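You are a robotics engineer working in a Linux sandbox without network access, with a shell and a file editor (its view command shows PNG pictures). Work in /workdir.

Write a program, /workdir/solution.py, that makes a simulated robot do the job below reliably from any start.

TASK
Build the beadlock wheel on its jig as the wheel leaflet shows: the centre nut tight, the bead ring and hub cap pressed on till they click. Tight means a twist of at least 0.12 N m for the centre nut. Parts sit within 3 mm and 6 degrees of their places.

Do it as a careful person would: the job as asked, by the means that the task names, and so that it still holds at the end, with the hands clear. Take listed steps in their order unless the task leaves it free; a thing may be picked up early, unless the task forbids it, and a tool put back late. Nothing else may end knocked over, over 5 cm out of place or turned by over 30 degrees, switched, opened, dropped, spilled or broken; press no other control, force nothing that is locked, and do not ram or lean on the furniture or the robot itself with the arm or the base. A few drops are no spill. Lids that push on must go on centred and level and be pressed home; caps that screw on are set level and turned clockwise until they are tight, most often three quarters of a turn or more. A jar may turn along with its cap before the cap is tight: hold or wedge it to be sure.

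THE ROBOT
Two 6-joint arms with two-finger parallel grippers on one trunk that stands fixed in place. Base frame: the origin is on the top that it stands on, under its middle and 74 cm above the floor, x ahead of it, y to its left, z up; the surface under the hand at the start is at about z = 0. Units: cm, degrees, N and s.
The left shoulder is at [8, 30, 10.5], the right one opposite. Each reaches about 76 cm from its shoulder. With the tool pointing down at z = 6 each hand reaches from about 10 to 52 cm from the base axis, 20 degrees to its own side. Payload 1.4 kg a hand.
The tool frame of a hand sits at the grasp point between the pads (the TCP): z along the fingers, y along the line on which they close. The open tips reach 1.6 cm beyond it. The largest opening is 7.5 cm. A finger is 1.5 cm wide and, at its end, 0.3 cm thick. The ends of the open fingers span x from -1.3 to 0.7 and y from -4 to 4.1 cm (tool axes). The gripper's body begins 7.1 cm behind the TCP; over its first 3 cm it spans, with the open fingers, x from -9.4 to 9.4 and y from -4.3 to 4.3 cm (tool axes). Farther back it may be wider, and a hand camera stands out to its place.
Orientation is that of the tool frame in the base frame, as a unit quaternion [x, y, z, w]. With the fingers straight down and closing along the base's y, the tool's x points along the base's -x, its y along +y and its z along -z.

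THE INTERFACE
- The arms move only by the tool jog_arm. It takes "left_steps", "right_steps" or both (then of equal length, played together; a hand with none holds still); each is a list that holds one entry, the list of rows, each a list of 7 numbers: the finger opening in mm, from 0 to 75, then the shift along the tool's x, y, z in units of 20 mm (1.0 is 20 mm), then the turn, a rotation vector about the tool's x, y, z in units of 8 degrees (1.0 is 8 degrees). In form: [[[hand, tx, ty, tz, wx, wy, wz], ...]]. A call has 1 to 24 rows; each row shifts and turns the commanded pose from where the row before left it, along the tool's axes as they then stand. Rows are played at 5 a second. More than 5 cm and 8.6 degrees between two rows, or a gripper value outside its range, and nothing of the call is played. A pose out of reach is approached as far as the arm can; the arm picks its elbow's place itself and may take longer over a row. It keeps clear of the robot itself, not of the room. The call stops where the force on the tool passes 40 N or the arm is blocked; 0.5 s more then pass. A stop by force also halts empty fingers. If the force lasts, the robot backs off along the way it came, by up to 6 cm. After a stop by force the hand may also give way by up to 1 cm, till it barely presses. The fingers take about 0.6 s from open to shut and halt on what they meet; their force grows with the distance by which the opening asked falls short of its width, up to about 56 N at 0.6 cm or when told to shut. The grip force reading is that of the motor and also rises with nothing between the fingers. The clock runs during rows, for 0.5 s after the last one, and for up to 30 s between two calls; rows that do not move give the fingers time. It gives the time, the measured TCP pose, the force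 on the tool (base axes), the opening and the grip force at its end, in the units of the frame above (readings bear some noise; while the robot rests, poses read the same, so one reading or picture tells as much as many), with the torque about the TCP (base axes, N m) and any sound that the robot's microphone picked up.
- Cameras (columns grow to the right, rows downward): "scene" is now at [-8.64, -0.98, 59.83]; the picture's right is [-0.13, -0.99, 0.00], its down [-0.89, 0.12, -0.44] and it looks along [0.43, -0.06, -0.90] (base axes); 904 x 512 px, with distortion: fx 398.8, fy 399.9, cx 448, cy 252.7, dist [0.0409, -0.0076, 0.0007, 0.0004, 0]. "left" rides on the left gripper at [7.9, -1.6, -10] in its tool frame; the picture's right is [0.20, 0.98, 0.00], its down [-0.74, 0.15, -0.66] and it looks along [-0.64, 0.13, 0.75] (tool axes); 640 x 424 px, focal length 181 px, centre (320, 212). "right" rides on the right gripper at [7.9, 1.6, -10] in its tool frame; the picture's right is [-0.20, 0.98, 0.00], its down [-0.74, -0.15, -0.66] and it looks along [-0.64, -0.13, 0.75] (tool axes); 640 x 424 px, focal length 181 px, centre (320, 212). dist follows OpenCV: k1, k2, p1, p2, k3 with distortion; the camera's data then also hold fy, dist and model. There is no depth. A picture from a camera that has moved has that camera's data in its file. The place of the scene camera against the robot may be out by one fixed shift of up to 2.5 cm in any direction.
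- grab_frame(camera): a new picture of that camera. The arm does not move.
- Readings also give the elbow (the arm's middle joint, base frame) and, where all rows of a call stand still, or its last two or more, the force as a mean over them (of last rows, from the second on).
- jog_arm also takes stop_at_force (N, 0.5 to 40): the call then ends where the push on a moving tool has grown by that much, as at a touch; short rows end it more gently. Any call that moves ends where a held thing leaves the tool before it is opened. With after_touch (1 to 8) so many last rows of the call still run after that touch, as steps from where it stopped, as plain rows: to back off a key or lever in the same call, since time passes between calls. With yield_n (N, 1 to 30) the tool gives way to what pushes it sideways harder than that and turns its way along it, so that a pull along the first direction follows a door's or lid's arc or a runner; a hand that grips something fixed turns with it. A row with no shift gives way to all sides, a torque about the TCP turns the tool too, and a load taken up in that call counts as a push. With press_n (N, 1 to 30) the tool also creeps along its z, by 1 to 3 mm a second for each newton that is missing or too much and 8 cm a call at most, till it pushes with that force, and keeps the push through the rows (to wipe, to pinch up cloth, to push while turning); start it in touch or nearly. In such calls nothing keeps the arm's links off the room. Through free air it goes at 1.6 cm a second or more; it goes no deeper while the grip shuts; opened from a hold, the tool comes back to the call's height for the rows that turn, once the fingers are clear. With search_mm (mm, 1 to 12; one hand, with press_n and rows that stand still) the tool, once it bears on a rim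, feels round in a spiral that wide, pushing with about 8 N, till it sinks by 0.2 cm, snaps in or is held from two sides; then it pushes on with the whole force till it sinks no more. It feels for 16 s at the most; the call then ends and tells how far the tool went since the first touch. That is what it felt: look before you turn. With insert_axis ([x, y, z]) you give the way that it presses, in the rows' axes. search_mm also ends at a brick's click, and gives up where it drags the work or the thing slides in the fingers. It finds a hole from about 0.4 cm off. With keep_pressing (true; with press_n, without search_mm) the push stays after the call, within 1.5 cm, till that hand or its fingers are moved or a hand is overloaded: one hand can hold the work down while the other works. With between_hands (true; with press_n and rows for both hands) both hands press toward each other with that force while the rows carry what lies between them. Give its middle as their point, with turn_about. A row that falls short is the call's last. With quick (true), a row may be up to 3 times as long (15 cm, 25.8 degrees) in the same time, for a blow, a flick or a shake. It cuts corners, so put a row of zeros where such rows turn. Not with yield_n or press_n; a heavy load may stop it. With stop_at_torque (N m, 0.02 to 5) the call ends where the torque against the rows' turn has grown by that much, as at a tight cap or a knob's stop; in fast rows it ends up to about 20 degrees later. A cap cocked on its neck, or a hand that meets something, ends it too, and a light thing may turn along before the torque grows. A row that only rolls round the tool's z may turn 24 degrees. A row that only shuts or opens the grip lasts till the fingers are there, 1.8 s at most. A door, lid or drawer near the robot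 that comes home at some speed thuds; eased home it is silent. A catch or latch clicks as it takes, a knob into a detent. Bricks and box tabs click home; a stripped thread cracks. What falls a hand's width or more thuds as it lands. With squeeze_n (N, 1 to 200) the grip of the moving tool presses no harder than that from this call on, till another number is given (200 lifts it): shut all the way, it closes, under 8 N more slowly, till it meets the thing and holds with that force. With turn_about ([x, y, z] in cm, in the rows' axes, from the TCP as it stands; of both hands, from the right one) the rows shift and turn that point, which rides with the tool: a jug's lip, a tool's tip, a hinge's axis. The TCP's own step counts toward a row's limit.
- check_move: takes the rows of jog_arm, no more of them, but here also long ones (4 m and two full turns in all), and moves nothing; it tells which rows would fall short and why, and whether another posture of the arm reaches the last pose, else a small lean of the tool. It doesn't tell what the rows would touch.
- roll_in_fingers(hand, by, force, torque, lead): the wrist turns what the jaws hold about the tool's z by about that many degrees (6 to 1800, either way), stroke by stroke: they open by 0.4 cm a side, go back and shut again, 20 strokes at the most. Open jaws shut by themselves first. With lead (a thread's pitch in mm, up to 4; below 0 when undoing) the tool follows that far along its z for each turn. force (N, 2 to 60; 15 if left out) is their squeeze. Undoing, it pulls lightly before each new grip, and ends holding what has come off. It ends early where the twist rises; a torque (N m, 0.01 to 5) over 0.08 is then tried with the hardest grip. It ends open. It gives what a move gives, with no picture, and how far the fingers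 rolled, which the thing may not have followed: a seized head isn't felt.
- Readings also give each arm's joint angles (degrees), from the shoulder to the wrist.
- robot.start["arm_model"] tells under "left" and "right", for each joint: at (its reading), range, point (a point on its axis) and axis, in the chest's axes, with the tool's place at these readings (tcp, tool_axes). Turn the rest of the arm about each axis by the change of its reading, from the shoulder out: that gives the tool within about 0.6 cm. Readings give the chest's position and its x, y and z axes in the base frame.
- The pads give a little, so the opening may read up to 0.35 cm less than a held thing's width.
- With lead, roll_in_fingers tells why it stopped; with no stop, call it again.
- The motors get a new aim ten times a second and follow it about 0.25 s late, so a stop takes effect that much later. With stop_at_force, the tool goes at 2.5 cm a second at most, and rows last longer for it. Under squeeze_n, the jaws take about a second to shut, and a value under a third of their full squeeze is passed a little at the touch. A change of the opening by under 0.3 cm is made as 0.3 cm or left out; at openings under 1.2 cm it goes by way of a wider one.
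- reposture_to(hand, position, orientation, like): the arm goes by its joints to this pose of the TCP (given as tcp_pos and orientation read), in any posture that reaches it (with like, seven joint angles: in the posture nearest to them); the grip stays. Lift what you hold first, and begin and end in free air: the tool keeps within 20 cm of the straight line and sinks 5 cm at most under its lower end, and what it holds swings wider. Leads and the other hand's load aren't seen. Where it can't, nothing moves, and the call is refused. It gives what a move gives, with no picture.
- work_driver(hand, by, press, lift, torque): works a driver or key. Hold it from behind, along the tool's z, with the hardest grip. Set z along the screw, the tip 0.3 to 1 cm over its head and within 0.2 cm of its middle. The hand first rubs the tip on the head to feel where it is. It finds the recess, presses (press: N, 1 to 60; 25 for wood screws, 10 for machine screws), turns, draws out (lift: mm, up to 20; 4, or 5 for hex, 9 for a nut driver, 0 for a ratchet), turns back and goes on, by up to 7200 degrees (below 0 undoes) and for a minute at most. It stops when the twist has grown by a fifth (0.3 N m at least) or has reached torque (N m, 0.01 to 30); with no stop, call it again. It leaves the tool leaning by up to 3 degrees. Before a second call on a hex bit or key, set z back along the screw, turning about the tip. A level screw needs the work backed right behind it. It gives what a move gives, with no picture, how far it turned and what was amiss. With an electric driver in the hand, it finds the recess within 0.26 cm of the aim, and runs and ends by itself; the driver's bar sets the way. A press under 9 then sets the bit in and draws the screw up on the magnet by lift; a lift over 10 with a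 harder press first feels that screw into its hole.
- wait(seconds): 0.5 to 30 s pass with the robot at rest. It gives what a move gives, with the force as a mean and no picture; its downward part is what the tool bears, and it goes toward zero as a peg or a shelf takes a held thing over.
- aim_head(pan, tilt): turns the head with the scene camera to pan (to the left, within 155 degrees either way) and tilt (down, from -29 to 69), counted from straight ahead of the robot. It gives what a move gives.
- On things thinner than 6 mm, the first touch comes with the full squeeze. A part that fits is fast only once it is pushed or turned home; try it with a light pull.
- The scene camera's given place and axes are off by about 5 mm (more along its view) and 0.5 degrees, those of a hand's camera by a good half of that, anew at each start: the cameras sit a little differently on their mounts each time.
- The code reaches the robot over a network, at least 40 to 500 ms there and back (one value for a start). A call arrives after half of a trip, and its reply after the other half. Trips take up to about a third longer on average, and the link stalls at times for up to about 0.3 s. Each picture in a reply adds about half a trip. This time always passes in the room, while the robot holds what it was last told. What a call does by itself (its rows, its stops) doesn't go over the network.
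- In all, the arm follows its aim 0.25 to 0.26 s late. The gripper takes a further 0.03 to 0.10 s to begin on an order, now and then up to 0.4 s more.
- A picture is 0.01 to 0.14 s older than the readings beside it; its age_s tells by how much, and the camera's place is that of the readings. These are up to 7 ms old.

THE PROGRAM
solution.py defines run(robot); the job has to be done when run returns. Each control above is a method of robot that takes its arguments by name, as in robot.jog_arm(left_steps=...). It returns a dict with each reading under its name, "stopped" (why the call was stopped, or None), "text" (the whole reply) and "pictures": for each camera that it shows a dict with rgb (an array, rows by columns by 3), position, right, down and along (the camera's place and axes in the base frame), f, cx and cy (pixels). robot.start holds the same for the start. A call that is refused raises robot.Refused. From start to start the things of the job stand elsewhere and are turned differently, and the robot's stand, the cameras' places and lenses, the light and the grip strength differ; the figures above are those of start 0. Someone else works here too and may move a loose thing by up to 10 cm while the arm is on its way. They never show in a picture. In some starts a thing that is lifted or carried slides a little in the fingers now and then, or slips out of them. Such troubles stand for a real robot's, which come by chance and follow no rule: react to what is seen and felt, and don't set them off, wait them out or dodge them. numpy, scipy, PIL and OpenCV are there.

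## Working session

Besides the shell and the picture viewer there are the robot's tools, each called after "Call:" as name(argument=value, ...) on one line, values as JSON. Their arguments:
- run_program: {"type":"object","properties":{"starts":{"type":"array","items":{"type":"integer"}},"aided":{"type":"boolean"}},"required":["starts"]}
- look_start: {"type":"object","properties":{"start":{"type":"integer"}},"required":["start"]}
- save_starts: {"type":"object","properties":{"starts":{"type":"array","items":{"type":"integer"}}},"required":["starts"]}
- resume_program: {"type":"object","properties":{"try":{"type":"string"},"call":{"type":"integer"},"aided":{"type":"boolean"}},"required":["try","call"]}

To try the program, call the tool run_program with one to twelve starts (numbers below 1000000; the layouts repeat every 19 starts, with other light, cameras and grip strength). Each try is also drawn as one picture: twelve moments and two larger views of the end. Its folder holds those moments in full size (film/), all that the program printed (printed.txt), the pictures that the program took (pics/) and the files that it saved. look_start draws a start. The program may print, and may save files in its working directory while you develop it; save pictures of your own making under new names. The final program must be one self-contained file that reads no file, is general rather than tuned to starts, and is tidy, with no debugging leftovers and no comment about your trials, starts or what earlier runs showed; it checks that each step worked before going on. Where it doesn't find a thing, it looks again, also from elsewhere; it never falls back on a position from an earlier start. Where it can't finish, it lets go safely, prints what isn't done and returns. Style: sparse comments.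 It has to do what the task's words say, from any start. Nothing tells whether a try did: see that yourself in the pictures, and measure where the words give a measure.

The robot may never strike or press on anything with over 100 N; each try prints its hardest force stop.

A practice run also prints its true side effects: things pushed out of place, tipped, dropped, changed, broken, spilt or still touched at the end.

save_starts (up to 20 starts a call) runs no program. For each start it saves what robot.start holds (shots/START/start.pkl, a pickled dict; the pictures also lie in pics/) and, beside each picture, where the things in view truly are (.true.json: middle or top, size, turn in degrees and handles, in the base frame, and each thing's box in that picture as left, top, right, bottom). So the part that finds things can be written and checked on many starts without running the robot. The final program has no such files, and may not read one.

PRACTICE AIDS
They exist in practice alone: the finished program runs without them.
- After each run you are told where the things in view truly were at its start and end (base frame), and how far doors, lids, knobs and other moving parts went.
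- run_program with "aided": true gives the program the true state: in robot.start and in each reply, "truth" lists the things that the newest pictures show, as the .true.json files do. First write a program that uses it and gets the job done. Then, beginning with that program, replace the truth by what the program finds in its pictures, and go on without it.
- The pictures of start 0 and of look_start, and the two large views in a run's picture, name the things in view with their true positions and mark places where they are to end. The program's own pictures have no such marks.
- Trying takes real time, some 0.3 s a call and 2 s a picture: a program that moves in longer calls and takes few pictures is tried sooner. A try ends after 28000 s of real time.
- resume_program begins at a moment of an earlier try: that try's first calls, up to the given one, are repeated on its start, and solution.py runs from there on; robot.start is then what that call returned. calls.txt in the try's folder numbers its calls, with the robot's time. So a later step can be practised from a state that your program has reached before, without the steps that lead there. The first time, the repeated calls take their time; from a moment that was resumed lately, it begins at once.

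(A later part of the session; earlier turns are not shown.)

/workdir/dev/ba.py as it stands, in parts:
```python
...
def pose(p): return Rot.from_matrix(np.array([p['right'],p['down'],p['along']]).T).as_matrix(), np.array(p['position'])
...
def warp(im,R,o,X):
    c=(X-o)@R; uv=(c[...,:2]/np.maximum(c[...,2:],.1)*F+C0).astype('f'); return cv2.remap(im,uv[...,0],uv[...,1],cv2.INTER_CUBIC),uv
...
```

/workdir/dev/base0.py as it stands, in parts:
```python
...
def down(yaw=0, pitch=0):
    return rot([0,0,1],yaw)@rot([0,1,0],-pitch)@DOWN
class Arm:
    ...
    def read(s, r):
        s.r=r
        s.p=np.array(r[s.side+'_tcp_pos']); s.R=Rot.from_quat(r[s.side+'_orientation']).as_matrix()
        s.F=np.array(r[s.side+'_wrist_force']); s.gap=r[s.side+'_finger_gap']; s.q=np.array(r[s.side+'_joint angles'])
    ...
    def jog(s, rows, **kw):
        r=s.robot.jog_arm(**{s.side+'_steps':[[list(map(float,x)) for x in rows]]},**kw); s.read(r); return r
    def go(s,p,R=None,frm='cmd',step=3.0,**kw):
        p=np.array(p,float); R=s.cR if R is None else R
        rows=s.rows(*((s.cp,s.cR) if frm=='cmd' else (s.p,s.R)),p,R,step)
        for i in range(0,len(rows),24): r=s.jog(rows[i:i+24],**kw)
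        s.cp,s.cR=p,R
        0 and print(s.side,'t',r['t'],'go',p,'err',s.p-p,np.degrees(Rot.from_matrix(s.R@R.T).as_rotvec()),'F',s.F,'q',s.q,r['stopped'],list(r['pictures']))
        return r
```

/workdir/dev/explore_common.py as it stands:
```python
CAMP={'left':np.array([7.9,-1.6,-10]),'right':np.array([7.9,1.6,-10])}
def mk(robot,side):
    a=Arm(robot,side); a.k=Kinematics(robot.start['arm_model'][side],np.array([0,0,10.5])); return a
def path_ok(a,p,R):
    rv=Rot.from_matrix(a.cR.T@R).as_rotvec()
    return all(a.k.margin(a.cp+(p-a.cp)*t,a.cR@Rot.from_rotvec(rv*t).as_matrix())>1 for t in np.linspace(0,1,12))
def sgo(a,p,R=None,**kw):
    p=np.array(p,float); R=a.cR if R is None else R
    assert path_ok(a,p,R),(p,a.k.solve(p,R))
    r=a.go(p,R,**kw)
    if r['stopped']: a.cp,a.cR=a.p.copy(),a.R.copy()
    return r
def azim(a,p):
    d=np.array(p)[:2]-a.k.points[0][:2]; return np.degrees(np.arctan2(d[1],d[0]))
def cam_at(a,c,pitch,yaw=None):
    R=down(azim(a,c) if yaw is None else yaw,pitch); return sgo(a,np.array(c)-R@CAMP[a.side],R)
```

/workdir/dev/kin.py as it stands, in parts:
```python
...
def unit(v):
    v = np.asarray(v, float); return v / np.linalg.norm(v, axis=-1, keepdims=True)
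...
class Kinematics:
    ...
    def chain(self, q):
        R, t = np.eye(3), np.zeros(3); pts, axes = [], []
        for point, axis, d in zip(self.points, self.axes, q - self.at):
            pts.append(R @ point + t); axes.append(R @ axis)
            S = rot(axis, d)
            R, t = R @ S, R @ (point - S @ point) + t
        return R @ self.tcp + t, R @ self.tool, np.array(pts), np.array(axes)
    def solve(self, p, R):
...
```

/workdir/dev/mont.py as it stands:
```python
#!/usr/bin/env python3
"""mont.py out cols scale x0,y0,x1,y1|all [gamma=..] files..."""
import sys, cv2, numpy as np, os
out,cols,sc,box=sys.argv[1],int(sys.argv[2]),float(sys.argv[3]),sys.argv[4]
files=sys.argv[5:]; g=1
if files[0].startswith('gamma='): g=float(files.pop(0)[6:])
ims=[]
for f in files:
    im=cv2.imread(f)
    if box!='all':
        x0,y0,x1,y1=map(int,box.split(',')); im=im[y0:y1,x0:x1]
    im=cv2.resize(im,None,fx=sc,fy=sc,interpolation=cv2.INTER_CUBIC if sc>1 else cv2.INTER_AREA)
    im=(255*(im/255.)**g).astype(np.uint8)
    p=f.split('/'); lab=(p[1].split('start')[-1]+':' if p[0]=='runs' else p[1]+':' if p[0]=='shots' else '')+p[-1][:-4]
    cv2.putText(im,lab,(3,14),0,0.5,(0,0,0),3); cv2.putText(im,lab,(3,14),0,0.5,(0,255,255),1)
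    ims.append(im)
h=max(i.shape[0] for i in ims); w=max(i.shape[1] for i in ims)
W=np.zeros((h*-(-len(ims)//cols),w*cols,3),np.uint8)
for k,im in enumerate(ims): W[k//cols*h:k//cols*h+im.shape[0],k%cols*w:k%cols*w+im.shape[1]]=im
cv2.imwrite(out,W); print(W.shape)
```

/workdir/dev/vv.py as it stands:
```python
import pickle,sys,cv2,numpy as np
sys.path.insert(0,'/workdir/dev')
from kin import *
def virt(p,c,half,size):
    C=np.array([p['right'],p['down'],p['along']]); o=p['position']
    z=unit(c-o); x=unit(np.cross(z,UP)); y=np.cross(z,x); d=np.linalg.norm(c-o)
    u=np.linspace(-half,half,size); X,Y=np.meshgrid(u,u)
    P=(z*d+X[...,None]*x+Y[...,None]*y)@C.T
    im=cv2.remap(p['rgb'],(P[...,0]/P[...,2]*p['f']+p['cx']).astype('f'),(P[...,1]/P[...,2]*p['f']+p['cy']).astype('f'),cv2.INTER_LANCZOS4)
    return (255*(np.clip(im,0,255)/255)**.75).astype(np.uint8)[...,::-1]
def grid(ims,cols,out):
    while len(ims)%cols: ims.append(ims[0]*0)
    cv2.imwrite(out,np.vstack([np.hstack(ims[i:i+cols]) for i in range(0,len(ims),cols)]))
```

```bash
cd /workdir; cat > dev/fitmodel.py <<'E'
import sys; sys.path.insert(0,'dev')
from ba import *
def fit(path,terms,verbose=False):
  log,start=pickle.load(open(path+'/ba.pkl','rb'))
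  rows=[];ys=[];names=None;meta=[]
  prev={}
  for e in log:
    sd=e['side']; q=np.array(e['r'][sd+'_joint angles'])[[0,1,3,4,5,6]]; dq=q-prev.get(sd,q); prev[sd]=q
    if e['nf']<40 or e['n'].startswith('open'): continue
    k=Kinematics(start['arm_model'][sd],np.array([0,0,10.5]))
    R,o=pose(e['pic']); p,T,P,A=k.chain(q)
    y=np.r_[e['o']-o,Rot.from_matrix(e['R']@R.T).as_rotvec()]
    turn=lambda a,c: np.r_[np.cross(a,o-c),a]*np.pi/180
    shift=lambda a: np.r_[a,0,0,0]
    cols={}
    cols['off']=[turn(A[j],P[j]) for j in range(6)]
    cols['camt']=[shift(T[:,j]) for j in range(3)]
    cols['camr']=[turn(T[:,j],o) for j in range(3)]
    ms=[(1,(P[1]+P[2])/2,1.4),(2,(P[2]+P[3])/2,1.0),(3,P[4],.45),(4,P[5],.4),(5,p+T@[-3,0,-8],.8)]
    tq=[sum(np.cross(c-P[j],[0,0,-m*.0981])@A[j] for l,c,m in ms if l>=j) for j in range(6)]
    cols['sag']=[turn(A[j],P[j])*tq[j] for j in range(1,5)]
    cols['lash']=[turn(A[j],P[j])*np.clip(dq[j],-1,1) for j in range(6)]
    cols['gl']=[turn(A[j],P[j])*np.tanh(tq[j]/.05) for j in (3,4,5)]
    cols['base']=[turn(np.eye(3)[j],P[0]) for j in range(2)]
    cols['baset']=[shift(np.eye(3)[j]) for j in range(3)]
    cols['len']=[shift(unit(P[2]-P[1])),shift(unit(P[3]-P[2]))]
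    c=np.array(sum((cols[t] for t in terms),[])).T; names=[(t,len(cols[t])) for t in terms]
    g=np.array([shift(a) for a in np.eye(3)]+[turn(a,np.array([25,0,0])) for a in np.eye(3)]+[shift(o-[25,0,0])*.01]).T
    rows.append(np.c_[g,c*(sd=='right'),c*(sd=='left')]); ys.append(y); meta.append(e)
  W=np.array([1/.05]*3+[57.3/.1]*3)
  A=np.vstack([r*W[:,None] for r in rows]); y=np.concatenate([v*W for v in ys])
  sig={'off':3,'camt':.3,'camr':.3,'sag':.5,'lash':.3,'gl':.3,'base':.5,'baset':.3,'len':.2}
  s=np.r_[[50]*7,[sig[t] for t,n in names for _ in range(n)]*2]
  x=np.linalg.solve(A.T@A+np.diag(1/s**2),A.T@y)
  res=(y-A@x).reshape(-1,6)/W*[10,10,10,57.3,57.3,57.3]
  print(terms,'rms mm,deg',res.std(0),'gauge',x[:7]); i=7
  if verbose:
   for sd in 'RL':
    print('  ',sd,end=' ')
    for t,n in names: print(t,x[i:i+n],end=' '); i+=n
    print()
for p in sys.argv[1:]:
  fit(p,['off','camt','camr'],1)
  fit(p,['off','camt','camr','sag'],1)
  fit(p,['off','camt','camr','sag','lash'])
  fit(p,['off','camt','camr','sag','lash','gl'],1)
  fit(p,['off','camt','camr','sag','lash','gl','base','baset','len'],1)
E
python3 dev/fitmodel.py runs/007_start4 runs/007_start6
```

```text
['off', 'camt', 'camr'] rms mm,deg [0.68 0.47 0.42 0.15 0.13 0.13] gauge [ 1.72 -1.01  0.75 -0.1  -1.05 -1.96  2.18]
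   R off [ 0.88  0.75  1.64  0.64  1.46 -0.  ] camt [-0.14 -0.27 -0.22] camr [0.03 0.07 0.05] 
   L off [-0.03  0.99  1.38  1.69  1.6   1.52] camt [-0.24 -0.03  0.26] camr [-0.19  0.53 -0.01] 
['off', 'camt', 'camr', 'sag'] rms mm,deg [0.62 0.4  0.41 0.07 0.08 0.13] gauge [ 1.73 -1.    0.84 -0.04 -1.12 -1.94  2.14]
   R off [ 0.84  0.66 -0.12  0.95  1.38 -0.03] camt [-0.11 -0.27 -0.02] camr [0.07 0.04 0.05] sag [0.03 0.24 0.26 0.95] 
   L off [-0.04  0.8  -0.64  1.91  1.57  1.49] camt [-0.21 -0.02  0.47] camr [-0.17  0.52 -0.01] sag [0.02 0.3  0.3  0.86] 
['off', 'camt', 'camr', 'sag', 'lash'] rms mm,deg [0.47 0.32 0.38 0.07 0.07 0.08] gauge [ 1.74 -0.96  0.61  0.02 -1.13 -1.97  2.4 ]
['off', 'camt', 'camr', 'sag', 'lash', 'gl'] rms mm,deg [0.46 0.32 0.37 0.07 0.07 0.08] gauge [ 1.74 -0.95  0.61  0.06 -1.16 -1.97  2.42]
   R off [ 0.85  0.83 -0.39  1.36  1.37 -0.04] camt [-0.11 -0.3  -0.05] camr [0.09 0.01 0.05] sag [0.02 0.2  0.2  0.5 ] lash [-0.13  0.02  0.03 -0.02 -0.04 -0.06] gl [ 0.12  0.08 -0.05] 
   L off [-0.09  0.87 -0.83  2.08  1.47  1.51] camt [-0.24 -0.01  0.41] camr [-0.16  0.49 -0.01] sag [0.02 0.29 0.15 0.11] lash [-0.12 -0.04 -0.03 -0.02 -0.05 -0.03] gl [ 0.09  0.09 -0.04] 
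['off', 'camt', 'camr', 'sag', 'lash', 'gl', 'base', 'baset', 'len'] rms mm,deg [0.37 0.27 0.31 0.07 0.06 0.08] gauge [ 1.71 -1.02  0.15 -0.08 -1.1  -2.02  2.35]
   R off [ 0.81  0.47  0.15  1.92  1.56 -0.16] camt [-0.06 -0.32 -0.04] camr [ 0.07 -0.02  0.06] sag [0.02 0.04 0.32 0.46] lash [-0.12 -0.   -0.01 -0.02 -0.03 -0.06] gl [0.12 0.07 0.02] base [0.07 0.21] baset [-0.01  0.19 -0.01] len [ 0.16 -0.01] 
   L off [-0.25  0.48  0.13  2.94  1.47  1.4 ] camt [-0.21  0.02  0.49] camr [-0.13  0.49 -0.02] sag [0.03 0.05 0.45 0.25] lash [-0.11 -0.04 -0.03 -0.02 -0.04 -0.03] gl [ 0.08  0.1  -0.03] base [-0.11 -0.21] baset [ 0.01 -0.19  0.01] len [0.12 0.03] 
['off', 'camt', 'camr'] rms mm,deg [0.6  0.46 0.38 0.14 0.11 0.13] gauge [ 0.35 -1.54  0.58 -0.22 -0.64 -3.03  1.78]
   R off [ 1.28  0.17  1.12 -3.75 -1.09 -2.25] camt [-0.23 -0.41 -0.12] camr [ 0.22 -0.01  0.05] 
   L off [-1.1   0.56  1.18 -0.06  1.44  0.83] camt [-0.01 -0.16 -0.31] camr [-0.08  0.21  0.01] 
['off', 'camt', 'camr', 'sag'] rms mm,deg [0.59 0.38 0.36 0.06 0.06 0.13] gauge [ 0.4  -1.55  0.64 -0.18 -0.73 -3.    1.67]
   R off [ 1.29 -0.03  0.21 -3.47 -1.17 -2.2 ] camt [-0.21 -0.4   0.  ] camr [ 0.23 -0.03  0.05] sag [0.04 0.11 0.18 0.85] 
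   L off [-1.08  0.16 -0.4   0.29  1.4   0.84] camt [ 0.02 -0.16 -0.08] camr [-0.06  0.2   0.02] sag [0.04 0.21 0.42 1.05] 
['off', 'camt', 'camr', 'sag', 'lash'] rms mm,deg [0.47 0.32 0.35 0.06 0.05 0.08] gauge [ 0.4  -1.52  0.39 -0.14 -0.74 -3.04  1.95]
['off', 'camt', 'camr', 'sag', 'lash', 'gl'] rms mm,deg [0.46 0.32 0.33 0.04 0.05 0.08] gauge [ 0.4  -1.5   0.4  -0.08 -0.76 -3.03  1.97]
   R off [ 1.29  0.1  -0.14 -3.03 -1.16 -2.23] camt [-0.21 -0.42 -0.02] camr [ 0.23 -0.06  0.05] sag [0.04 0.08 0.17 0.11] lash [-0.13 -0.02  0.    0.01 -0.01 -0.03] gl [ 0.07  0.15 -0.01] 
   L off [-1.13  0.24 -0.63  0.49  1.3   0.84] camt [-0.01 -0.15 -0.12] camr [-0.06  0.16  0.01] sag [0.03 0.2  0.24 0.41] lash [-0.1  -0.02 -0.01 -0.01 -0.05 -0.04] gl [ 0.12  0.07 -0.01] 
['off', 'camt', 'camr', 'sag', 'lash', 'gl', 'base', 'baset', 'len'] rms mm,deg [0.42 0.3  0.3  0.04 0.04 0.08] gauge [ 0.38 -1.52  0.05 -0.19 -0.68 -3.04  2.02]
   R off [ 1.23 -0.4   0.1  -2.48 -1.03 -2.32] camt [-0.2  -0.43 -0.05] camr [ 0.21 -0.1   0.06] sag [ 0.04 -0.03  0.27  0.09] lash [-0.12 -0.02 -0.01  0.   -0.   -0.02] gl [0.07 0.12 0.04] base [-0.11  0.22] baset [-0.02  0.12 -0.05] len [ 0.03 -0.01] 
   L off [-1.2   0.03  0.02  1.03  1.26  0.77] camt [ 0.   -0.13 -0.04] camr [-0.04  0.16  0.01] sag [0.04 0.04 0.41 0.49] lash [-0.09 -0.02 -0.01 -0.02 -0.05 -0.04] gl [ 0.12  0.08 -0.  ] base [-0.02 -0.22] baset [ 0.02 -0.12  0.05] len [0.1  0.02] 
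```

```bash
cd /workdir; python3 - <<'E'
import sys; sys.path.insert(0,'dev')
from ba import *
import importlib.util; print(importlib.util.find_spec('matplotlib'))
W=np.full((800,1500,3),255,'u1')
for s,cs in ((4,((255,0,0),(0,150,0))),(6,((0,0,255),(0,0,0)))):
  log,start=pickle.load(open(f'runs/007_start{s}/ba.pkl','rb'))
  for sd,col in zip(('right','left'),cs):
    k=Kinematics(start['arm_model'][sd],np.array([0,0,10.5])); prev=None; M=[]
    for e in log:
      if e['side']!=sd: continue
      q=np.array(e['r'][sd+'_joint angles'])[[0,1,3,4,5,6]]; qc=k.solve(e['cp'],e['cR'])
      R,o=pose(e['pic']); p=np.array(e['r'][sd+'_tcp_pos']); T=Rot.from_quat(e['r'][sd+'_orientation']).as_matrix()
      M.append(np.r_[T.T@(o-p),np.degrees(Rot.from_matrix(T.T@R).as_rotvec()),k.chain(q)[0]-p])
      if prev is not None:
        for j in range(6):
          d=q[j]-prev[j]; x=int(j%3*500+250+np.sign(d)*np.sqrt(abs(d))*25); y=int(j//3*400+200-(q[j]-qc[j])*200); cv2.circle(W,(x,y),3,col,-1)
      if s==4 and sd=='right' and e['n']!='rand': print(e['n'],q-qc,q-prev,p-e['cp'])
      prev=q
    print(sd,np.mean(M,0).round(4).tolist(),np.std(M,0))
for j in range(6):
  for v in (-.5,0,.5): cv2.line(W,(j%3*500+20,int(j//3*400+200-v*200)),(j%3*500+480,int(j//3*400+200-v*200)),(180,180,180))
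  cv2.line(W,(j%3*500+250,j//3*400+20),(j%3*500+250,j//3*400+380),(180,180,180))
cv2.imwrite('v/a.png',W)
E
dev/mont.py v/b.png 3 2.6 200,140,440,330 gamma=0.55 runs/007_start4/pics/{085,089,092,095,098}_right.png runs/007_start4/pics/192_left.png 2>&1 || ls runs/007_start4/pics | grep png | tr '\n' ' '
```

```text
None
c [ 0.12 -0.55  0.56 -0.21 -0.3   0.23] [ -2.3  19.6 -20.1  25.   -7.2 -13.7] [-0.23 -0.05  0.06]
from[1, 0, 0] [-0.08  0.25 -0.24  0.19 -0.2   0.13] [-0.2  0.8 -0.8  0.4  0.1 -0.1] [-0.02  0.03 -0.08]
from[-1, 0, 0] [-0.08 -0.45  0.46 -0.21 -0.2   0.03] [ 0.  -0.7  0.7 -0.4  0.  -0.1] [-0.05 -0.06  0.05]
from[0, 1, 0] [-0.08 -0.15  0.26 -0.21 -0.2   0.13] [ 0.   0.3 -0.2  0.   0.   0.1] [-0.04  0.04 -0.01]
from[0, -1, 0] [-0.08  0.05 -0.04 -0.21 -0.2  -0.17] [ 0.   0.2 -0.3  0.   0.  -0.3] [0.09 0.08 0.  ]
from[0, 0, 1] [-0.08  0.05 -0.64  0.39 -0.2  -0.07] [ 0.   0.  -0.6  0.6  0.   0.1] [0.04 0.06 0.25]
from[0, 0, -0.6] [-0.08  0.05  0.16 -0.11 -0.2  -0.07] [ 0.   0.   0.8 -0.5  0.   0. ] [-0.04  0.   -0.07]
open50 [-0.08  0.05 -0.34  0.09 -0.2  -0.07] [ 0.   0.  -0.5  0.2  0.   0. ] [0.06 0.09 0.13]
open30 [ 0.02  0.05 -0.34  0.09 -0.2  -0.07] [0.1 0.  0.  0.  0.  0. ] [0.05 0.11 0.13]
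open12 [ 0.02  0.05 -0.34  0.09 -0.2  -0.07] [0. 0. 0. 0. 0. 0.] [0.05 0.11 0.13]
open0 [ 0.02  0.05 -0.34  0.09 -0.2  -0.07] [0. 0. 0. 0. 0. 0.] [0.04 0.11 0.13]
right [7.8325, 1.6492, -10.0257, -29.4344, -36.2735, 96.8833, -0.0063, -0.0071, -0.0067] [0.03 0.03 0.02 0.09 0.06 0.07 0.02 0.02 0.02]
left [7.849, -1.6106, -9.9272, -34.3253, -28.0218, 74.7465, 0.0093, -0.0016, 0.0039] [0.03 0.03 0.01 0.07 0.09 0.07 0.02 0.02 0.02]
right [7.8707, 1.6875, -10.0487, -29.5171, -36.2335, 96.9051, 0.0011, 0.0062, 0.0011] [0.03 0.03 0.02 0.08 0.06 0.07 0.02 0.02 0.02]
left [7.9218, -1.5895, -9.8929, -34.3311, -27.9399, 74.7925, 0.0015, -0.0056, -0.0037] [0.04 0.03 0.03 0.07 0.09 0.08 0.02 0.02 0.02]
[ WARN:0@0.009] global loadsave.cpp:275 findDecoder imread_('runs/007_start4/pics/085_right.png'): can't open/read file: check file path/integrity
Traceback (most recent call last):
  File "/workdir/dev/mont.py", line 11, in <module>
    x0,y0,x1,y1=map(int,box.split(',')); im=im[y0:y1,x0:x1]
                                            ~~^^^^^^^^^^^^^
TypeError: 'NoneType' object is not subscriptable
000_left.png 000_right.png 000_scene.png 003_right.png 006_right.png 008_right.png 010_right.png 012_right.png 015_right.png 017_right.png 020_right.png 022_right.png 024_right.png 026_right.png 029_right.png 031_right.png 034_right.png 036_right.png 038_right.png 040_right.png 043_right.png 045_right.png 048_right.png 050_right.png 052_right.png 055_right.png 057_right.png 059_right.png 062_right.png 064_right.png 067_right.png 071_right.png 074_right.png 077_right.png 081_right.png 084_right.png 088_right.png 091_right.png 094_right.png 098_right.png 103_left.png 105_left.png 108_left.png 110_left.png 112_left.png 115_left.png 117_left.png 119_left.png 122_left.png 124_left.png 126_left.png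 129_left.png 131_left.png 133_left.png 135_left.png 138_left.png 140_left.png 142_left.png 144_left.png 147_left.png 149_left.png 151_left.png 153_left.png 156_left.png 158_left.png 160_left.png 162_left.png 166_left.png 169_left.png 172_left.png 176_left.png 179_left.png 182_left.png 185_left.png 189_left.png 192_left.png 195_left.png 
```

View /workdir/v/a.png

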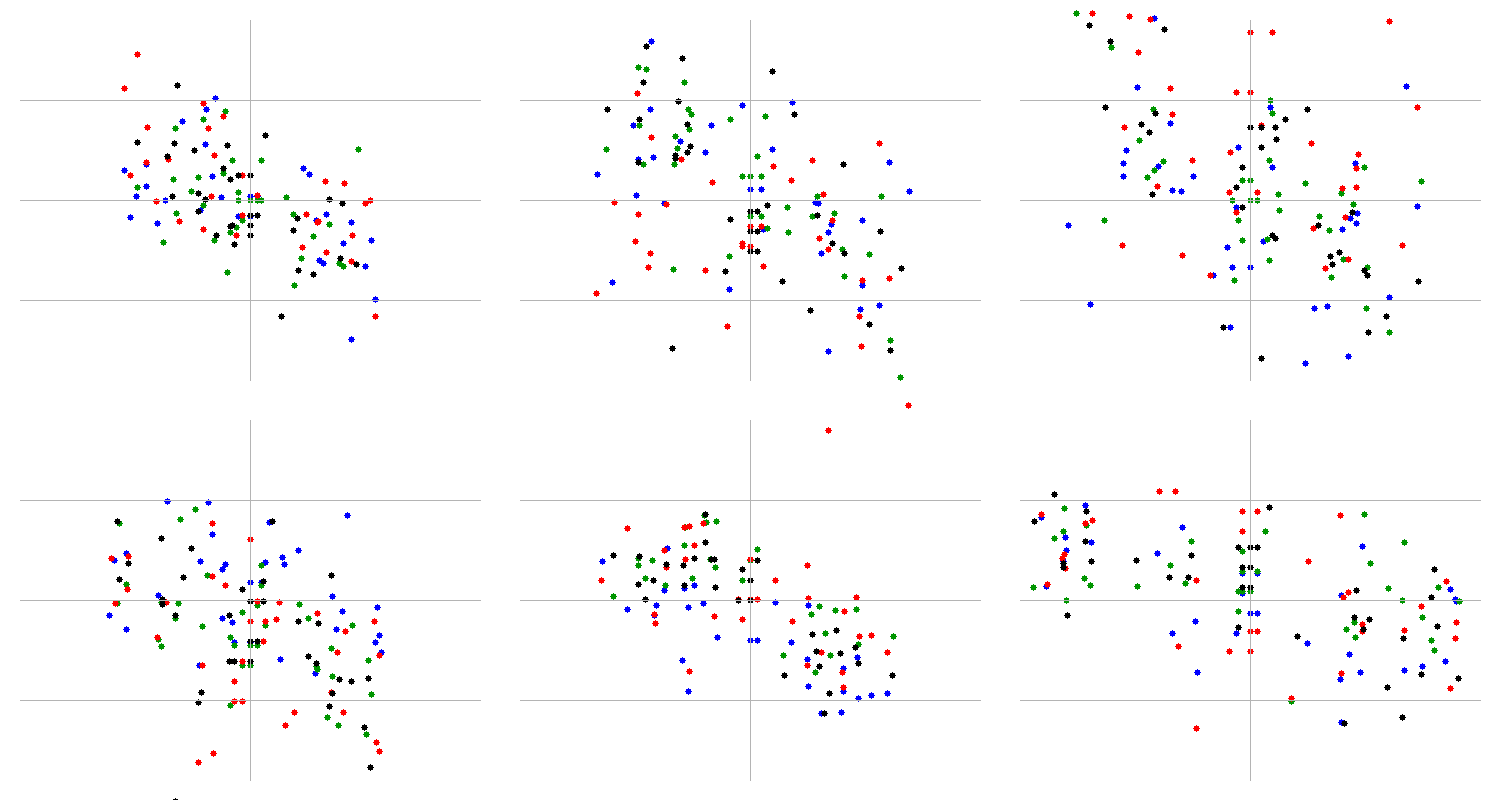

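```bash
cd /workdir
cat dev/base0.py dev/kin.py dev/explore_common.py > solution.py; cat >> solution.py <<'E'
import time
def run(robot):
    a=mk(robot,'right'); out=open('out.txt','w')
    def P(*x): print(*x,file=out,flush=True)
    def show(n,r=None):
        q=a.q[[0,1,3,4,5,6]]
        P(n,'t',a.r['t'],'p',a.p-p0,'c',a.cp-p0,'dq',q-a.k.solve(a.cp,a.cR),'F',a.F,np.array(a.r['right_ft_torque']),a.r['stopped'] or '', a.r['text'].split('t: ')[0][:300] if r else '')
    p0=np.array([34,-22,6.]); Rm=down(10)
    a.open=0
    sgo(a,p0,Rm); show('arr')
    r=robot.check_move(right_steps=[[[0,1,0,0,0,0,0]]]); P({k:v for k,v in r.items() if k not in('truth',)})
    for i in range(2): a.read(robot.wait(seconds=.5)); show('wait')
    sgo(a,p0,Rm); show('zero')
    for ax in range(3):
        for s in (.1,.1,.1,-.1,-.1,-.1):
            sgo(a,a.cp+np.eye(3)[ax]*s); show('s%d'%ax)
    sgo(a,p0+[0,0,-3.5],step=.5); show('low')
    for i in range(9):
        r=sgo(a,a.cp+[0,0,-.3 if i<6 else -.6],step=.3); show('push')
        if r['stopped']: break
    sgo(a,p0+[0,0,-3],Rm); show('up')
    a.go(p0+[0,0,-6],step=.2,stop_at_force=4); show('touch',1); a.cp,a.cR=a.p.copy(),a.R.copy()
    sgo(a,p0+[0,0,-3],Rm); show('up')
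    a.jog([[0]*7]*12,press_n=20); show('press',1)
    a.read(robot.wait(seconds=.5)); show('wait')
    sgo(a,a.cp+[0,0,3],Rm); show('up3')
E
```

```text
(no output)
```

Call:
run_program(starts=[2], aided=true)

```text
start 2: the program ran to its end; ended at 42 s after 39 calls; force stops 0; side effects: none; picture: runs/008_start2/film.png
truly, at the start (base frame, cm): rear rim half middle [24.3, -11.2, 3.3], turned 50.0 degrees; brass weight middle [22.3, -1.3, 1.1], turned 158.0 degrees; brass weight middle [32.3, -4.3, 1.1], turned 96.0 degrees; brass weight middle [35.6, 12.2, 1.1], turned 177.0 degrees; brass weight middle [41.1, 13.5, 1.1], turned 42.0 degrees; inner ring middle [23.9, 14.0, 1.3], turned -82.0 degrees; crawler tyre middle [35.9, 22.9, 2.0], turned 82.0 degrees; front rim half middle [41.6, 1.3, 1.0], turned -82.0 degrees; bead ring middle [16.7, 5.1, 0.5], turned 43.0 degrees; centre nut middle [40.3, 9.2, 0.5], turned -20.0 degrees; hub cap middle [25.9, -19.9, 0.6], turned -166.0 degrees; thumb nut middle [42.2, 36.9, 0.6], turned -90.0 degrees; thumb nut middle [42.2, 41.9, 0.6], turned -90.0 degrees; scrap tray middle [30.2, 37.9, 1.1], turned -90.0 degrees; gearbox cover middle [41.7, 52.4, 1.7], turned -90.0 degrees; gearbox leaflet middle [63.1, 53.4, 13.3], turned -90.0 degrees
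truly, at the end (base frame, cm): rear rim half middle [24.3, -11.2, 3.3], turned 50.0 degrees; brass weight middle [22.3, -1.3, 1.1], turned 158.0 degrees; brass weight middle [32.3, -4.3, 1.1], turned 96.0 degrees; brass weight middle [35.6, 12.2, 1.1], turned 177.0 degrees; brass weight middle [41.1, 13.5, 1.1], turned 42.0 degrees; inner ring middle [23.9, 14.0, 1.3], turned -82.0 degrees; crawler tyre middle [35.9, 22.9, 2.0], turned 82.0 degrees; front rim half middle [41.6, 1.3, 1.0], turned -82.0 degrees; bead ring middle [16.7, 5.1, 0.5], turned 43.0 degrees; centre nut middle [40.3, 9.2, 0.5], turned -20.0 degrees; hub cap middle [25.9, -19.9, 0.6], turned -166.0 degrees; thumb nut middle [42.2, 36.9, 0.6], turned -90.0 degrees; thumb nut middle [42.2, 41.9, 0.6], turned -90.0 degrees; scrap tray middle [30.2, 37.9, 1.1], turned -90.0 degrees; gearbox cover middle [41.7, 52.4, 1.7], turned -90.0 degrees; gearbox leaflet middle [63.1, 53.4, 13.3], turned -90.0 degrees
```

```bash
cd /workdir; cat runs/008_start2/out.txt;  dev/mont.py v/b.png 3 2.6 200,140,440,330 gamma=0.55 runs/007_start4/pics/{084,088,091,094,098}_right.png runs/007_start4/pics/192_left.png
```

```text
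arr t 1.4 p [ 0.01  0.01 -0.12] c [0. 0. 0.] dq [ 0.02  0.35 -0.02 -0.02 -0.1   0.03] F [ 2.7  0.1 -1.4] [0.01 0.05 0.  ]  
{'stopped': None, 'text': 'every row is in reach', 'every row is in reach': '', 'pictures': {}}
wait t 2.7 p [-0.04  0.01 -0.14] c [0. 0. 0.] dq [ 0.02  0.25  0.08 -0.02  0.    0.03] F [ 0.5 -0.1 -0.4] [-0.04  0.03  0.  ]  
wait t 3.8 p [-0.04  0.01 -0.14] c [0. 0. 0.] dq [ 0.02  0.25  0.08 -0.02  0.    0.03] F [0.1 0.7 0.9] [0.01 0.   0.01]  
zero t 4.7 p [-0.04  0.03 -0.17] c [0. 0. 0.] dq [ 0.02  0.25  0.08 -0.02  0.    0.03] F [0.4 0.4 0.3] [0.   0.01 0.04]  
s0 t 5.6 p [-0.02  0.01 -0.17] c [0.1 0.  0. ] dq [ 0.07  0.05  0.34 -0.08  0.    0.07] F [ 1.4  0.2 -0.2] [-0.01 -0.03  0.04]  
s0 t 6.4 p [-0.01  0.07 -0.12] c [0.2 0.  0. ] dq [ 0.21 -0.16  0.51 -0.04  0.    0.12] F [ 0.7 -0.3 -0.4] [ 0.05 -0.02  0.06]  
s0 t 7.3 p [0.29 0.04 0.02] c [0.3 0.  0. ] dq [ 0.06 -0.26  0.17 -0.2   0.    0.16] F [-0.1  0.4 -0.6] [ 0.01 -0.01 -0.02]  
s0 t 8.1 p [0.29 0.04 0.03] c [0.2 0.  0. ] dq [ 0.01 -0.06  0.01 -0.14  0.    0.12] F [ 0.7 -0.5  0.1] [-0.01  0.02  0.01]  
s0 t 9.0 p [ 0.22  0.05 -0.03] c [0.1 0.  0. ] dq [ 0.07  0.15 -0.16 -0.08  0.    0.07] F [ 0.  -0.5  1.1] [-0.01 -0.04 -0.02]  
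s0 t 9.8 p [ 0.06  0.03 -0.1 ] c [0. 0. 0.] dq [ 0.02  0.35 -0.12 -0.02  0.    0.03] F [1.1 0.1 0.4] [ 0.   -0.02  0.01]  
s1 t 10.7 p [ 0.03  0.06 -0.1 ] c [0.  0.1 0. ] dq [-0.04  0.29 -0.15  0.06  0.   -0.13] F [0.  0.2 0.1] [-0.02  0.   -0.01]  
s1 t 11.6 p [ 0.03  0.16 -0.09] c [0.  0.2 0. ] dq [-0.11  0.24 -0.08 -0.05  0.   -0.2 ] F [ 0.8 -0.7  0.2] [0.01 0.03 0.03]  
s1 t 12.4 p [ 0.01  0.22 -0.08] c [0.  0.3 0. ] dq [-0.17  0.18 -0.   -0.07  0.   -0.16] F [ 0.5 -0.5 -0.5] [ 0.02 -0.03  0.01]  
s1 t 13.4 p [ 0.05  0.12 -0.08] c [0.  0.2 0. ] dq [-0.21  0.24 -0.08 -0.05  0.   -0.1 ] F [-0.6 -0.5 -0.5] [ 0.02 -0.01  0.02]  
s1 t 14.2 p [ 0.05  0.17 -0.09] c [0.  0.1 0. ] dq [ 0.06  0.29 -0.15 -0.04  0.    0.07] F [0.1 0.4 0.4] [ 0.   -0.01  0.02]  
s1 t 15.1 p [ 0.06  0.1  -0.09] c [0. 0. 0.] dq [ 0.12  0.35 -0.22 -0.02  0.    0.13] F [0.3 0.4 0.2] [ 0.01 -0.01 -0.01]  
s2 t 15.9 p [ 0.01  0.1  -0.08] c [0.  0.  0.1] dq [ 0.12  0.4  -0.05 -0.14  0.    0.23] F [-0.7  0.6 -0.4] [ 0.02  0.   -0.01]  
s2 t 16.8 p [ 0.02  0.1  -0.07] c [0.  0.  0.2] dq [ 0.22  0.35  0.12 -0.36  0.    0.23] F [ 0.2 -1.   0. ] [-0.01  0.   -0.01]  
s2 t 17.6 p [-0.06  0.1  -0.04] c [0.  0.  0.3] dq [ 0.22  0.4   0.29 -0.38  0.    0.23] F [-0.2  0.2 -0.5] [0.03 0.01 0.01]  
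s2 t 18.5 p [-0.04  0.08 -0.06] c [0.  0.  0.2] dq [ 0.12  0.35  0.12 -0.16  0.    0.13] F [-0.4  0.9  0.2] [ 0.01 -0.02 -0.01]  
s2 t 19.4 p [-0.03  0.08 -0.06] c [0.  0.  0.1] dq [ 0.12  0.3  -0.05 -0.04  0.    0.13] F [0.4 0.6 0.4] [0.03 0.02 0.  ]  
s2 t 20.2 p [ 0.02  0.1  -0.09] c [0. 0. 0.] dq [ 0.12  0.25 -0.22  0.08  0.    0.13] F [ 0.2 -0.1 -1. ] [-0.02  0.02  0.  ]  
low t 22.3 p [ 0.03  0.12 -3.29] c [ 0.   0.  -3.5] dq [ 0.22 -0.23 -0.17  0.31  0.    0.23] F [ 0.1 -0.5  0.2] [-0.02  0.01  0.  ]  
push t 23.2 p [ 0.03  0.08 -3.63] c [ 0.   0.  -3.8] dq [ 0.12 -0.17 -0.18  0.26  0.    0.13] F [ 0.3 -0.1  0.4] [-0.03 -0.02  0.01]  
push t 24.3 p [ 0.   0.1 -3.9] c [ 0.   0.  -4.1] dq [ 0.12 -0.31 -0.19  0.31  0.    0.13] F [0.7 0.5 0.5] [ 0.01 -0.01  0.04]  
push t 25.3 p [ 0.07  0.13 -4.24] c [ 0.   0.  -4.4] dq [ 0.12 -0.17 -0.28  0.16  0.    0.13] F [-0.9 -0.6  1.3] [0.03 0.   0.01]  
push t 26.4 p [ 0.08  0.13 -4.4 ] c [ 0.   0.  -4.7] dq [ 0.12 -0.23 -0.47  0.51  0.    0.13] F [-0.5  0.4  3. ] [ 0.04 -0.01 -0.03]  
push t 27.4 p [ 0.09  0.13 -4.41] c [ 0.  0. -5.] dq [ 0.12 -0.5  -0.85  1.06  0.    0.13] F [1.3 0.4 6.1] [ 0.    0.04 -0.02]  
push t 28.5 p [ 0.1   0.11 -4.42] c [ 0.   0.  -5.3] dq [ 0.12 -0.67 -1.23  1.8   0.    0.13] F [-0.5  0.3  6. ] [ 0.01  0.05 -0.02]  
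push t 29.5 p [ 0.1   0.12 -4.45] c [ 0.   0.  -5.9] dq [ 0.12 -1.24 -1.95  3.    0.    0.13] F [ 0.8  0.4 11.2] [-0.01  0.12 -0.01]  
push t 30.6 p [ 0.08  0.19 -4.46] c [ 0.   0.  -6.5] dq [ 0.32 -2.34 -2.14  3.69  0.    0.23] F [ 0.4  0.6 14.7] [0.   0.07 0.02]  
push t 31.9 p [ 0.09  0.17 -4.49] c [ 0.   0.  -7.1] dq [ 0.22 -2.86 -2.7   4.97  0.    0.23] F [ 1.   0.3 19.3] [ 0.    0.11 -0.03]  
up t 32.9 p [-0.15  0.02 -3.33] c [ 0.  0. -3.] dq [0.12 0.66 0.13 0.02 0.   0.03] F [-0.9  0.2 -1. ] [0.02 0.02 0.02]  
touch t 35.6 p [ 0.05  0.14 -4.35] c [ 0.  0. -6.] dq [ 0.22 -1.64 -1.97  3.21  0.    0.03] F [ 0.4 -0.1 -0.5] [ 0.02 -0.02  0.02] stopped in row 10 (right hand): the force on the tool changed by as much as was asked; the commanded pose now lies on the row's line, as far along as the tool got 
up t 36.5 p [-0.14 -0.1  -3.29] c [ 0.  0. -3.] dq [-0.08  0.66  0.03  0.22  0.2  -0.07] F [ 0.6  1.3 -0.4] [ 0.   -0.02 -0.02]  
press t 39.5 p [ 0.08 -0.02 -4.5 ] c [ 0.  0. -3.] dq [ 0.02  1.06  2.13 -3.48  0.1  -0.07] F [ 1.   0.5 18.8] [-0.03  0.12 -0.02]  
wait t 40.7 p [ 0.07  0.   -4.49] c [ 0.  0. -3.] dq [ 0.02  1.06  2.13 -3.48  0.1   0.03] F [ 1.   0.3 17.8] [-0.04  0.12  0.01]  
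up3 t 41.5 p [-0.48 -0.2  -4.12] c [0. 0. 0.] dq [-0.08  2.75  6.38 -8.02  0.1  -0.07] F [-0.5  0.1 -0.7] [0.04 0.01 0.02]  
(988, 1872, 3)
```

View /workdir/v/b.png

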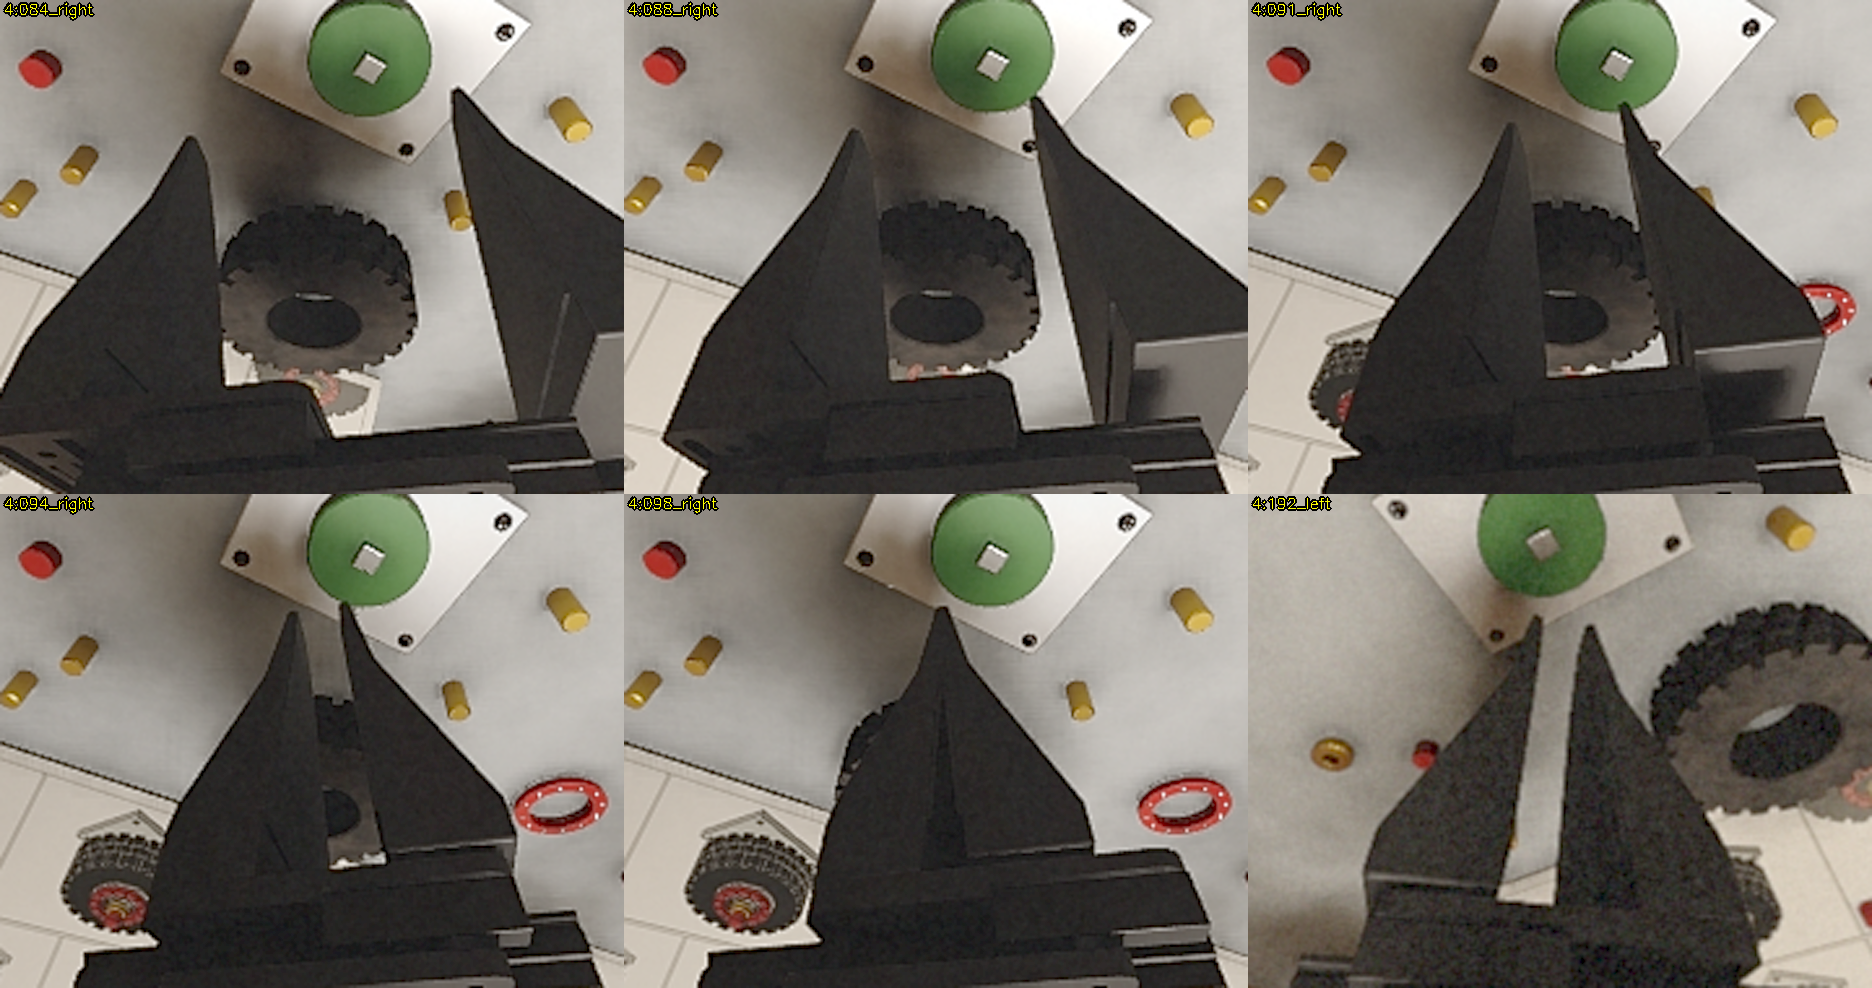

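```bash
cd /workdir
cat dev/base0.py dev/kin.py dev/explore_common.py > solution.py; cat >> solution.py <<'E'
def run(robot):
    R=mk(robot,'right'); L=mk(robot,'left'); log=[]
    def g(a):
        r=robot.grab_frame(camera=a.side); log.append(r); pickle.dump(log,open('log.pkl','wb'))
    L.open=0
    sgo(L,[30,8,12],down(0))
    sgo(R,[30,-15,16],down(60,40))
    cam_at(R,[30,-17,17],50,80); g(R)
    L.open=40
    sgo(L,[30,4,12],down(-90)); g(R)
    sgo(L,[39,25,11],down(0))
    sgo(R,[25,-12,16],down(120,40))
    cam_at(R,[17,-15,14],40,130); g(R)
    sgo(R,[15,-20,16],down(100,40))
    cam_at(R,[0,-22,16],20,90); g(R)
    for pos,yaw in (([2.9,-11.2,3],90),([2.9,-11.2,3],0),([2.9,-11.2,3],180),([2.9,-8,3],90),([9,-1.8,2],85),([6,-1.8,2],85),([2,-4,5],85),([0,0,8],85)):
        rows=R.rows(R.cp,R.cR,np.array(pos),down(yaw),n=6)
        print(pos,yaw,robot.check_move(right_steps=[[list(map(float,x)) for x in rows]])['text'][:250])
E
```

```text
(no output)
```

Call:
run_program(starts=[2], aided=true)

```text
start 2: the program crashed; ended at 15 s after 10 calls; force stops 0; side effects: none; picture: runs/009_start2/film.png
truly, at the start (base frame, cm): rear rim half middle [24.3, -11.2, 3.3], turned 50.0 degrees; brass weight middle [22.3, -1.3, 1.1], turned 158.0 degrees; brass weight middle [32.3, -4.3, 1.1], turned 96.0 degrees; brass weight middle [35.6, 12.2, 1.1], turned 177.0 degrees; brass weight middle [41.1, 13.5, 1.1], turned 42.0 degrees; inner ring middle [23.9, 14.0, 1.3], turned -82.0 degrees; crawler tyre middle [35.9, 22.9, 2.0], turned 82.0 degrees; front rim half middle [41.6, 1.3, 1.0], turned -82.0 degrees; bead ring middle [16.7, 5.1, 0.5], turned 43.0 degrees; centre nut middle [40.3, 9.2, 0.5], turned -20.0 degrees; hub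 cap middle [25.9, -19.9, 0.6], turned -166.0 degrees; thumb nut middle [42.2, 36.9, 0.6], turned -90.0 degrees; thumb nut middle [42.2, 41.9, 0.6], turned -90.0 degrees; scrap tray middle [30.2, 37.9, 1.1], turned -90.0 degrees; gearbox cover middle [41.7, 52.4, 1.7], turned -90.0 degrees; gearbox leaflet middle [63.1, 53.4, 13.3], turned -90.0 degrees
truly, at the end (base frame, cm): brass weight middle [22.3, -1.3, 1.1], turned 158.0 degrees; brass weight middle [32.3, -4.3, 1.1], turned 96.0 degrees; brass weight middle [35.6, 12.2, 1.1], turned 177.0 degrees; brass weight middle [41.1, 13.5, 1.1], turned 42.0 degrees; inner ring middle [23.9, 14.0, 1.3], turned -82.0 degrees; crawler tyre middle [35.9, 22.9, 2.0], turned 82.0 degrees; front rim half middle [41.6, 1.3, 1.0], turned -82.0 degrees; bead ring middle [16.7, 5.1, 0.5], turned 43.0 degrees; centre nut middle [40.3, 9.2, 0.5], turned -20.0 degrees; scrap tray middle [30.2, 37.9, 1.1], turned -90.0 degrees; thumb nut middle [42.2, 36.9, 0.6], turned -90.0 degrees; thumb nut middle [42.2, 41.9, 0.6], turned -90.0 degrees; gearbox cover middle [41.7, 52.4, 1.7], turned -90.0 degrees
Traceback (most recent call last):
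  File "solution.py", line 118, in run
    sgo(R,[15,-20,16],down(100,40))
    ~~~^^^^^^^^^^^^^^^^^^^^^^^^^^^^
  File "solution.py", line 97, in sgo
    assert path_ok(a,p,R),(p,a.k.solve(p,R))
           ~~~~~~~^^^^^^^
AssertionError: (array([ 15., -20.,  16.]), array([ 15.25, -37.36, 123.9 ,  89.06,  50.2 , -83.16]))
```

```bash
cd /workdir; python3 - <<'E'
import sys; sys.path.insert(0,'dev')
from ba import *
L=pickle.load(open('runs/009_start2/log.pkl','rb')); ims=[]
for r,ax in zip(L[:2],(0,1)):
    p=r['pictures']['right']; R,o=pose(p); T=Rot.from_quat(r['left_orientation']).as_matrix(); t=np.array(r['left_tcp_pos'])
    u,v=np.meshgrid(np.arange(-14,14,1/30),np.arange(-24,4,1/30))
    w,_=warp(p['rgb'],R,o,t+u[...,None]*T[:,ax]+v[...,None]*T[:,2]); w=(255*(w/255)**.5).astype('u1')[...,::-1].copy()
    for i in range(0,840,60):
        for j in range(0,840,60): cv2.circle(w,(i,j),3 if (i,j)==(420,720) else 1,(0,0,255),-1)
    ims.append(w)
b=np.hstack([cv2.resize(r['pictures']['right']['rgb'][::-1,::-1,::-1],(840,556)) for r in (L[2],L[-1])])
cv2.imwrite('v/a.png',np.vstack([np.hstack(ims),b]))
E
```

```text
Traceback (most recent call last):
  File "<stdin>", line 5, in <module>
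KeyError: 'left_orientation'
```

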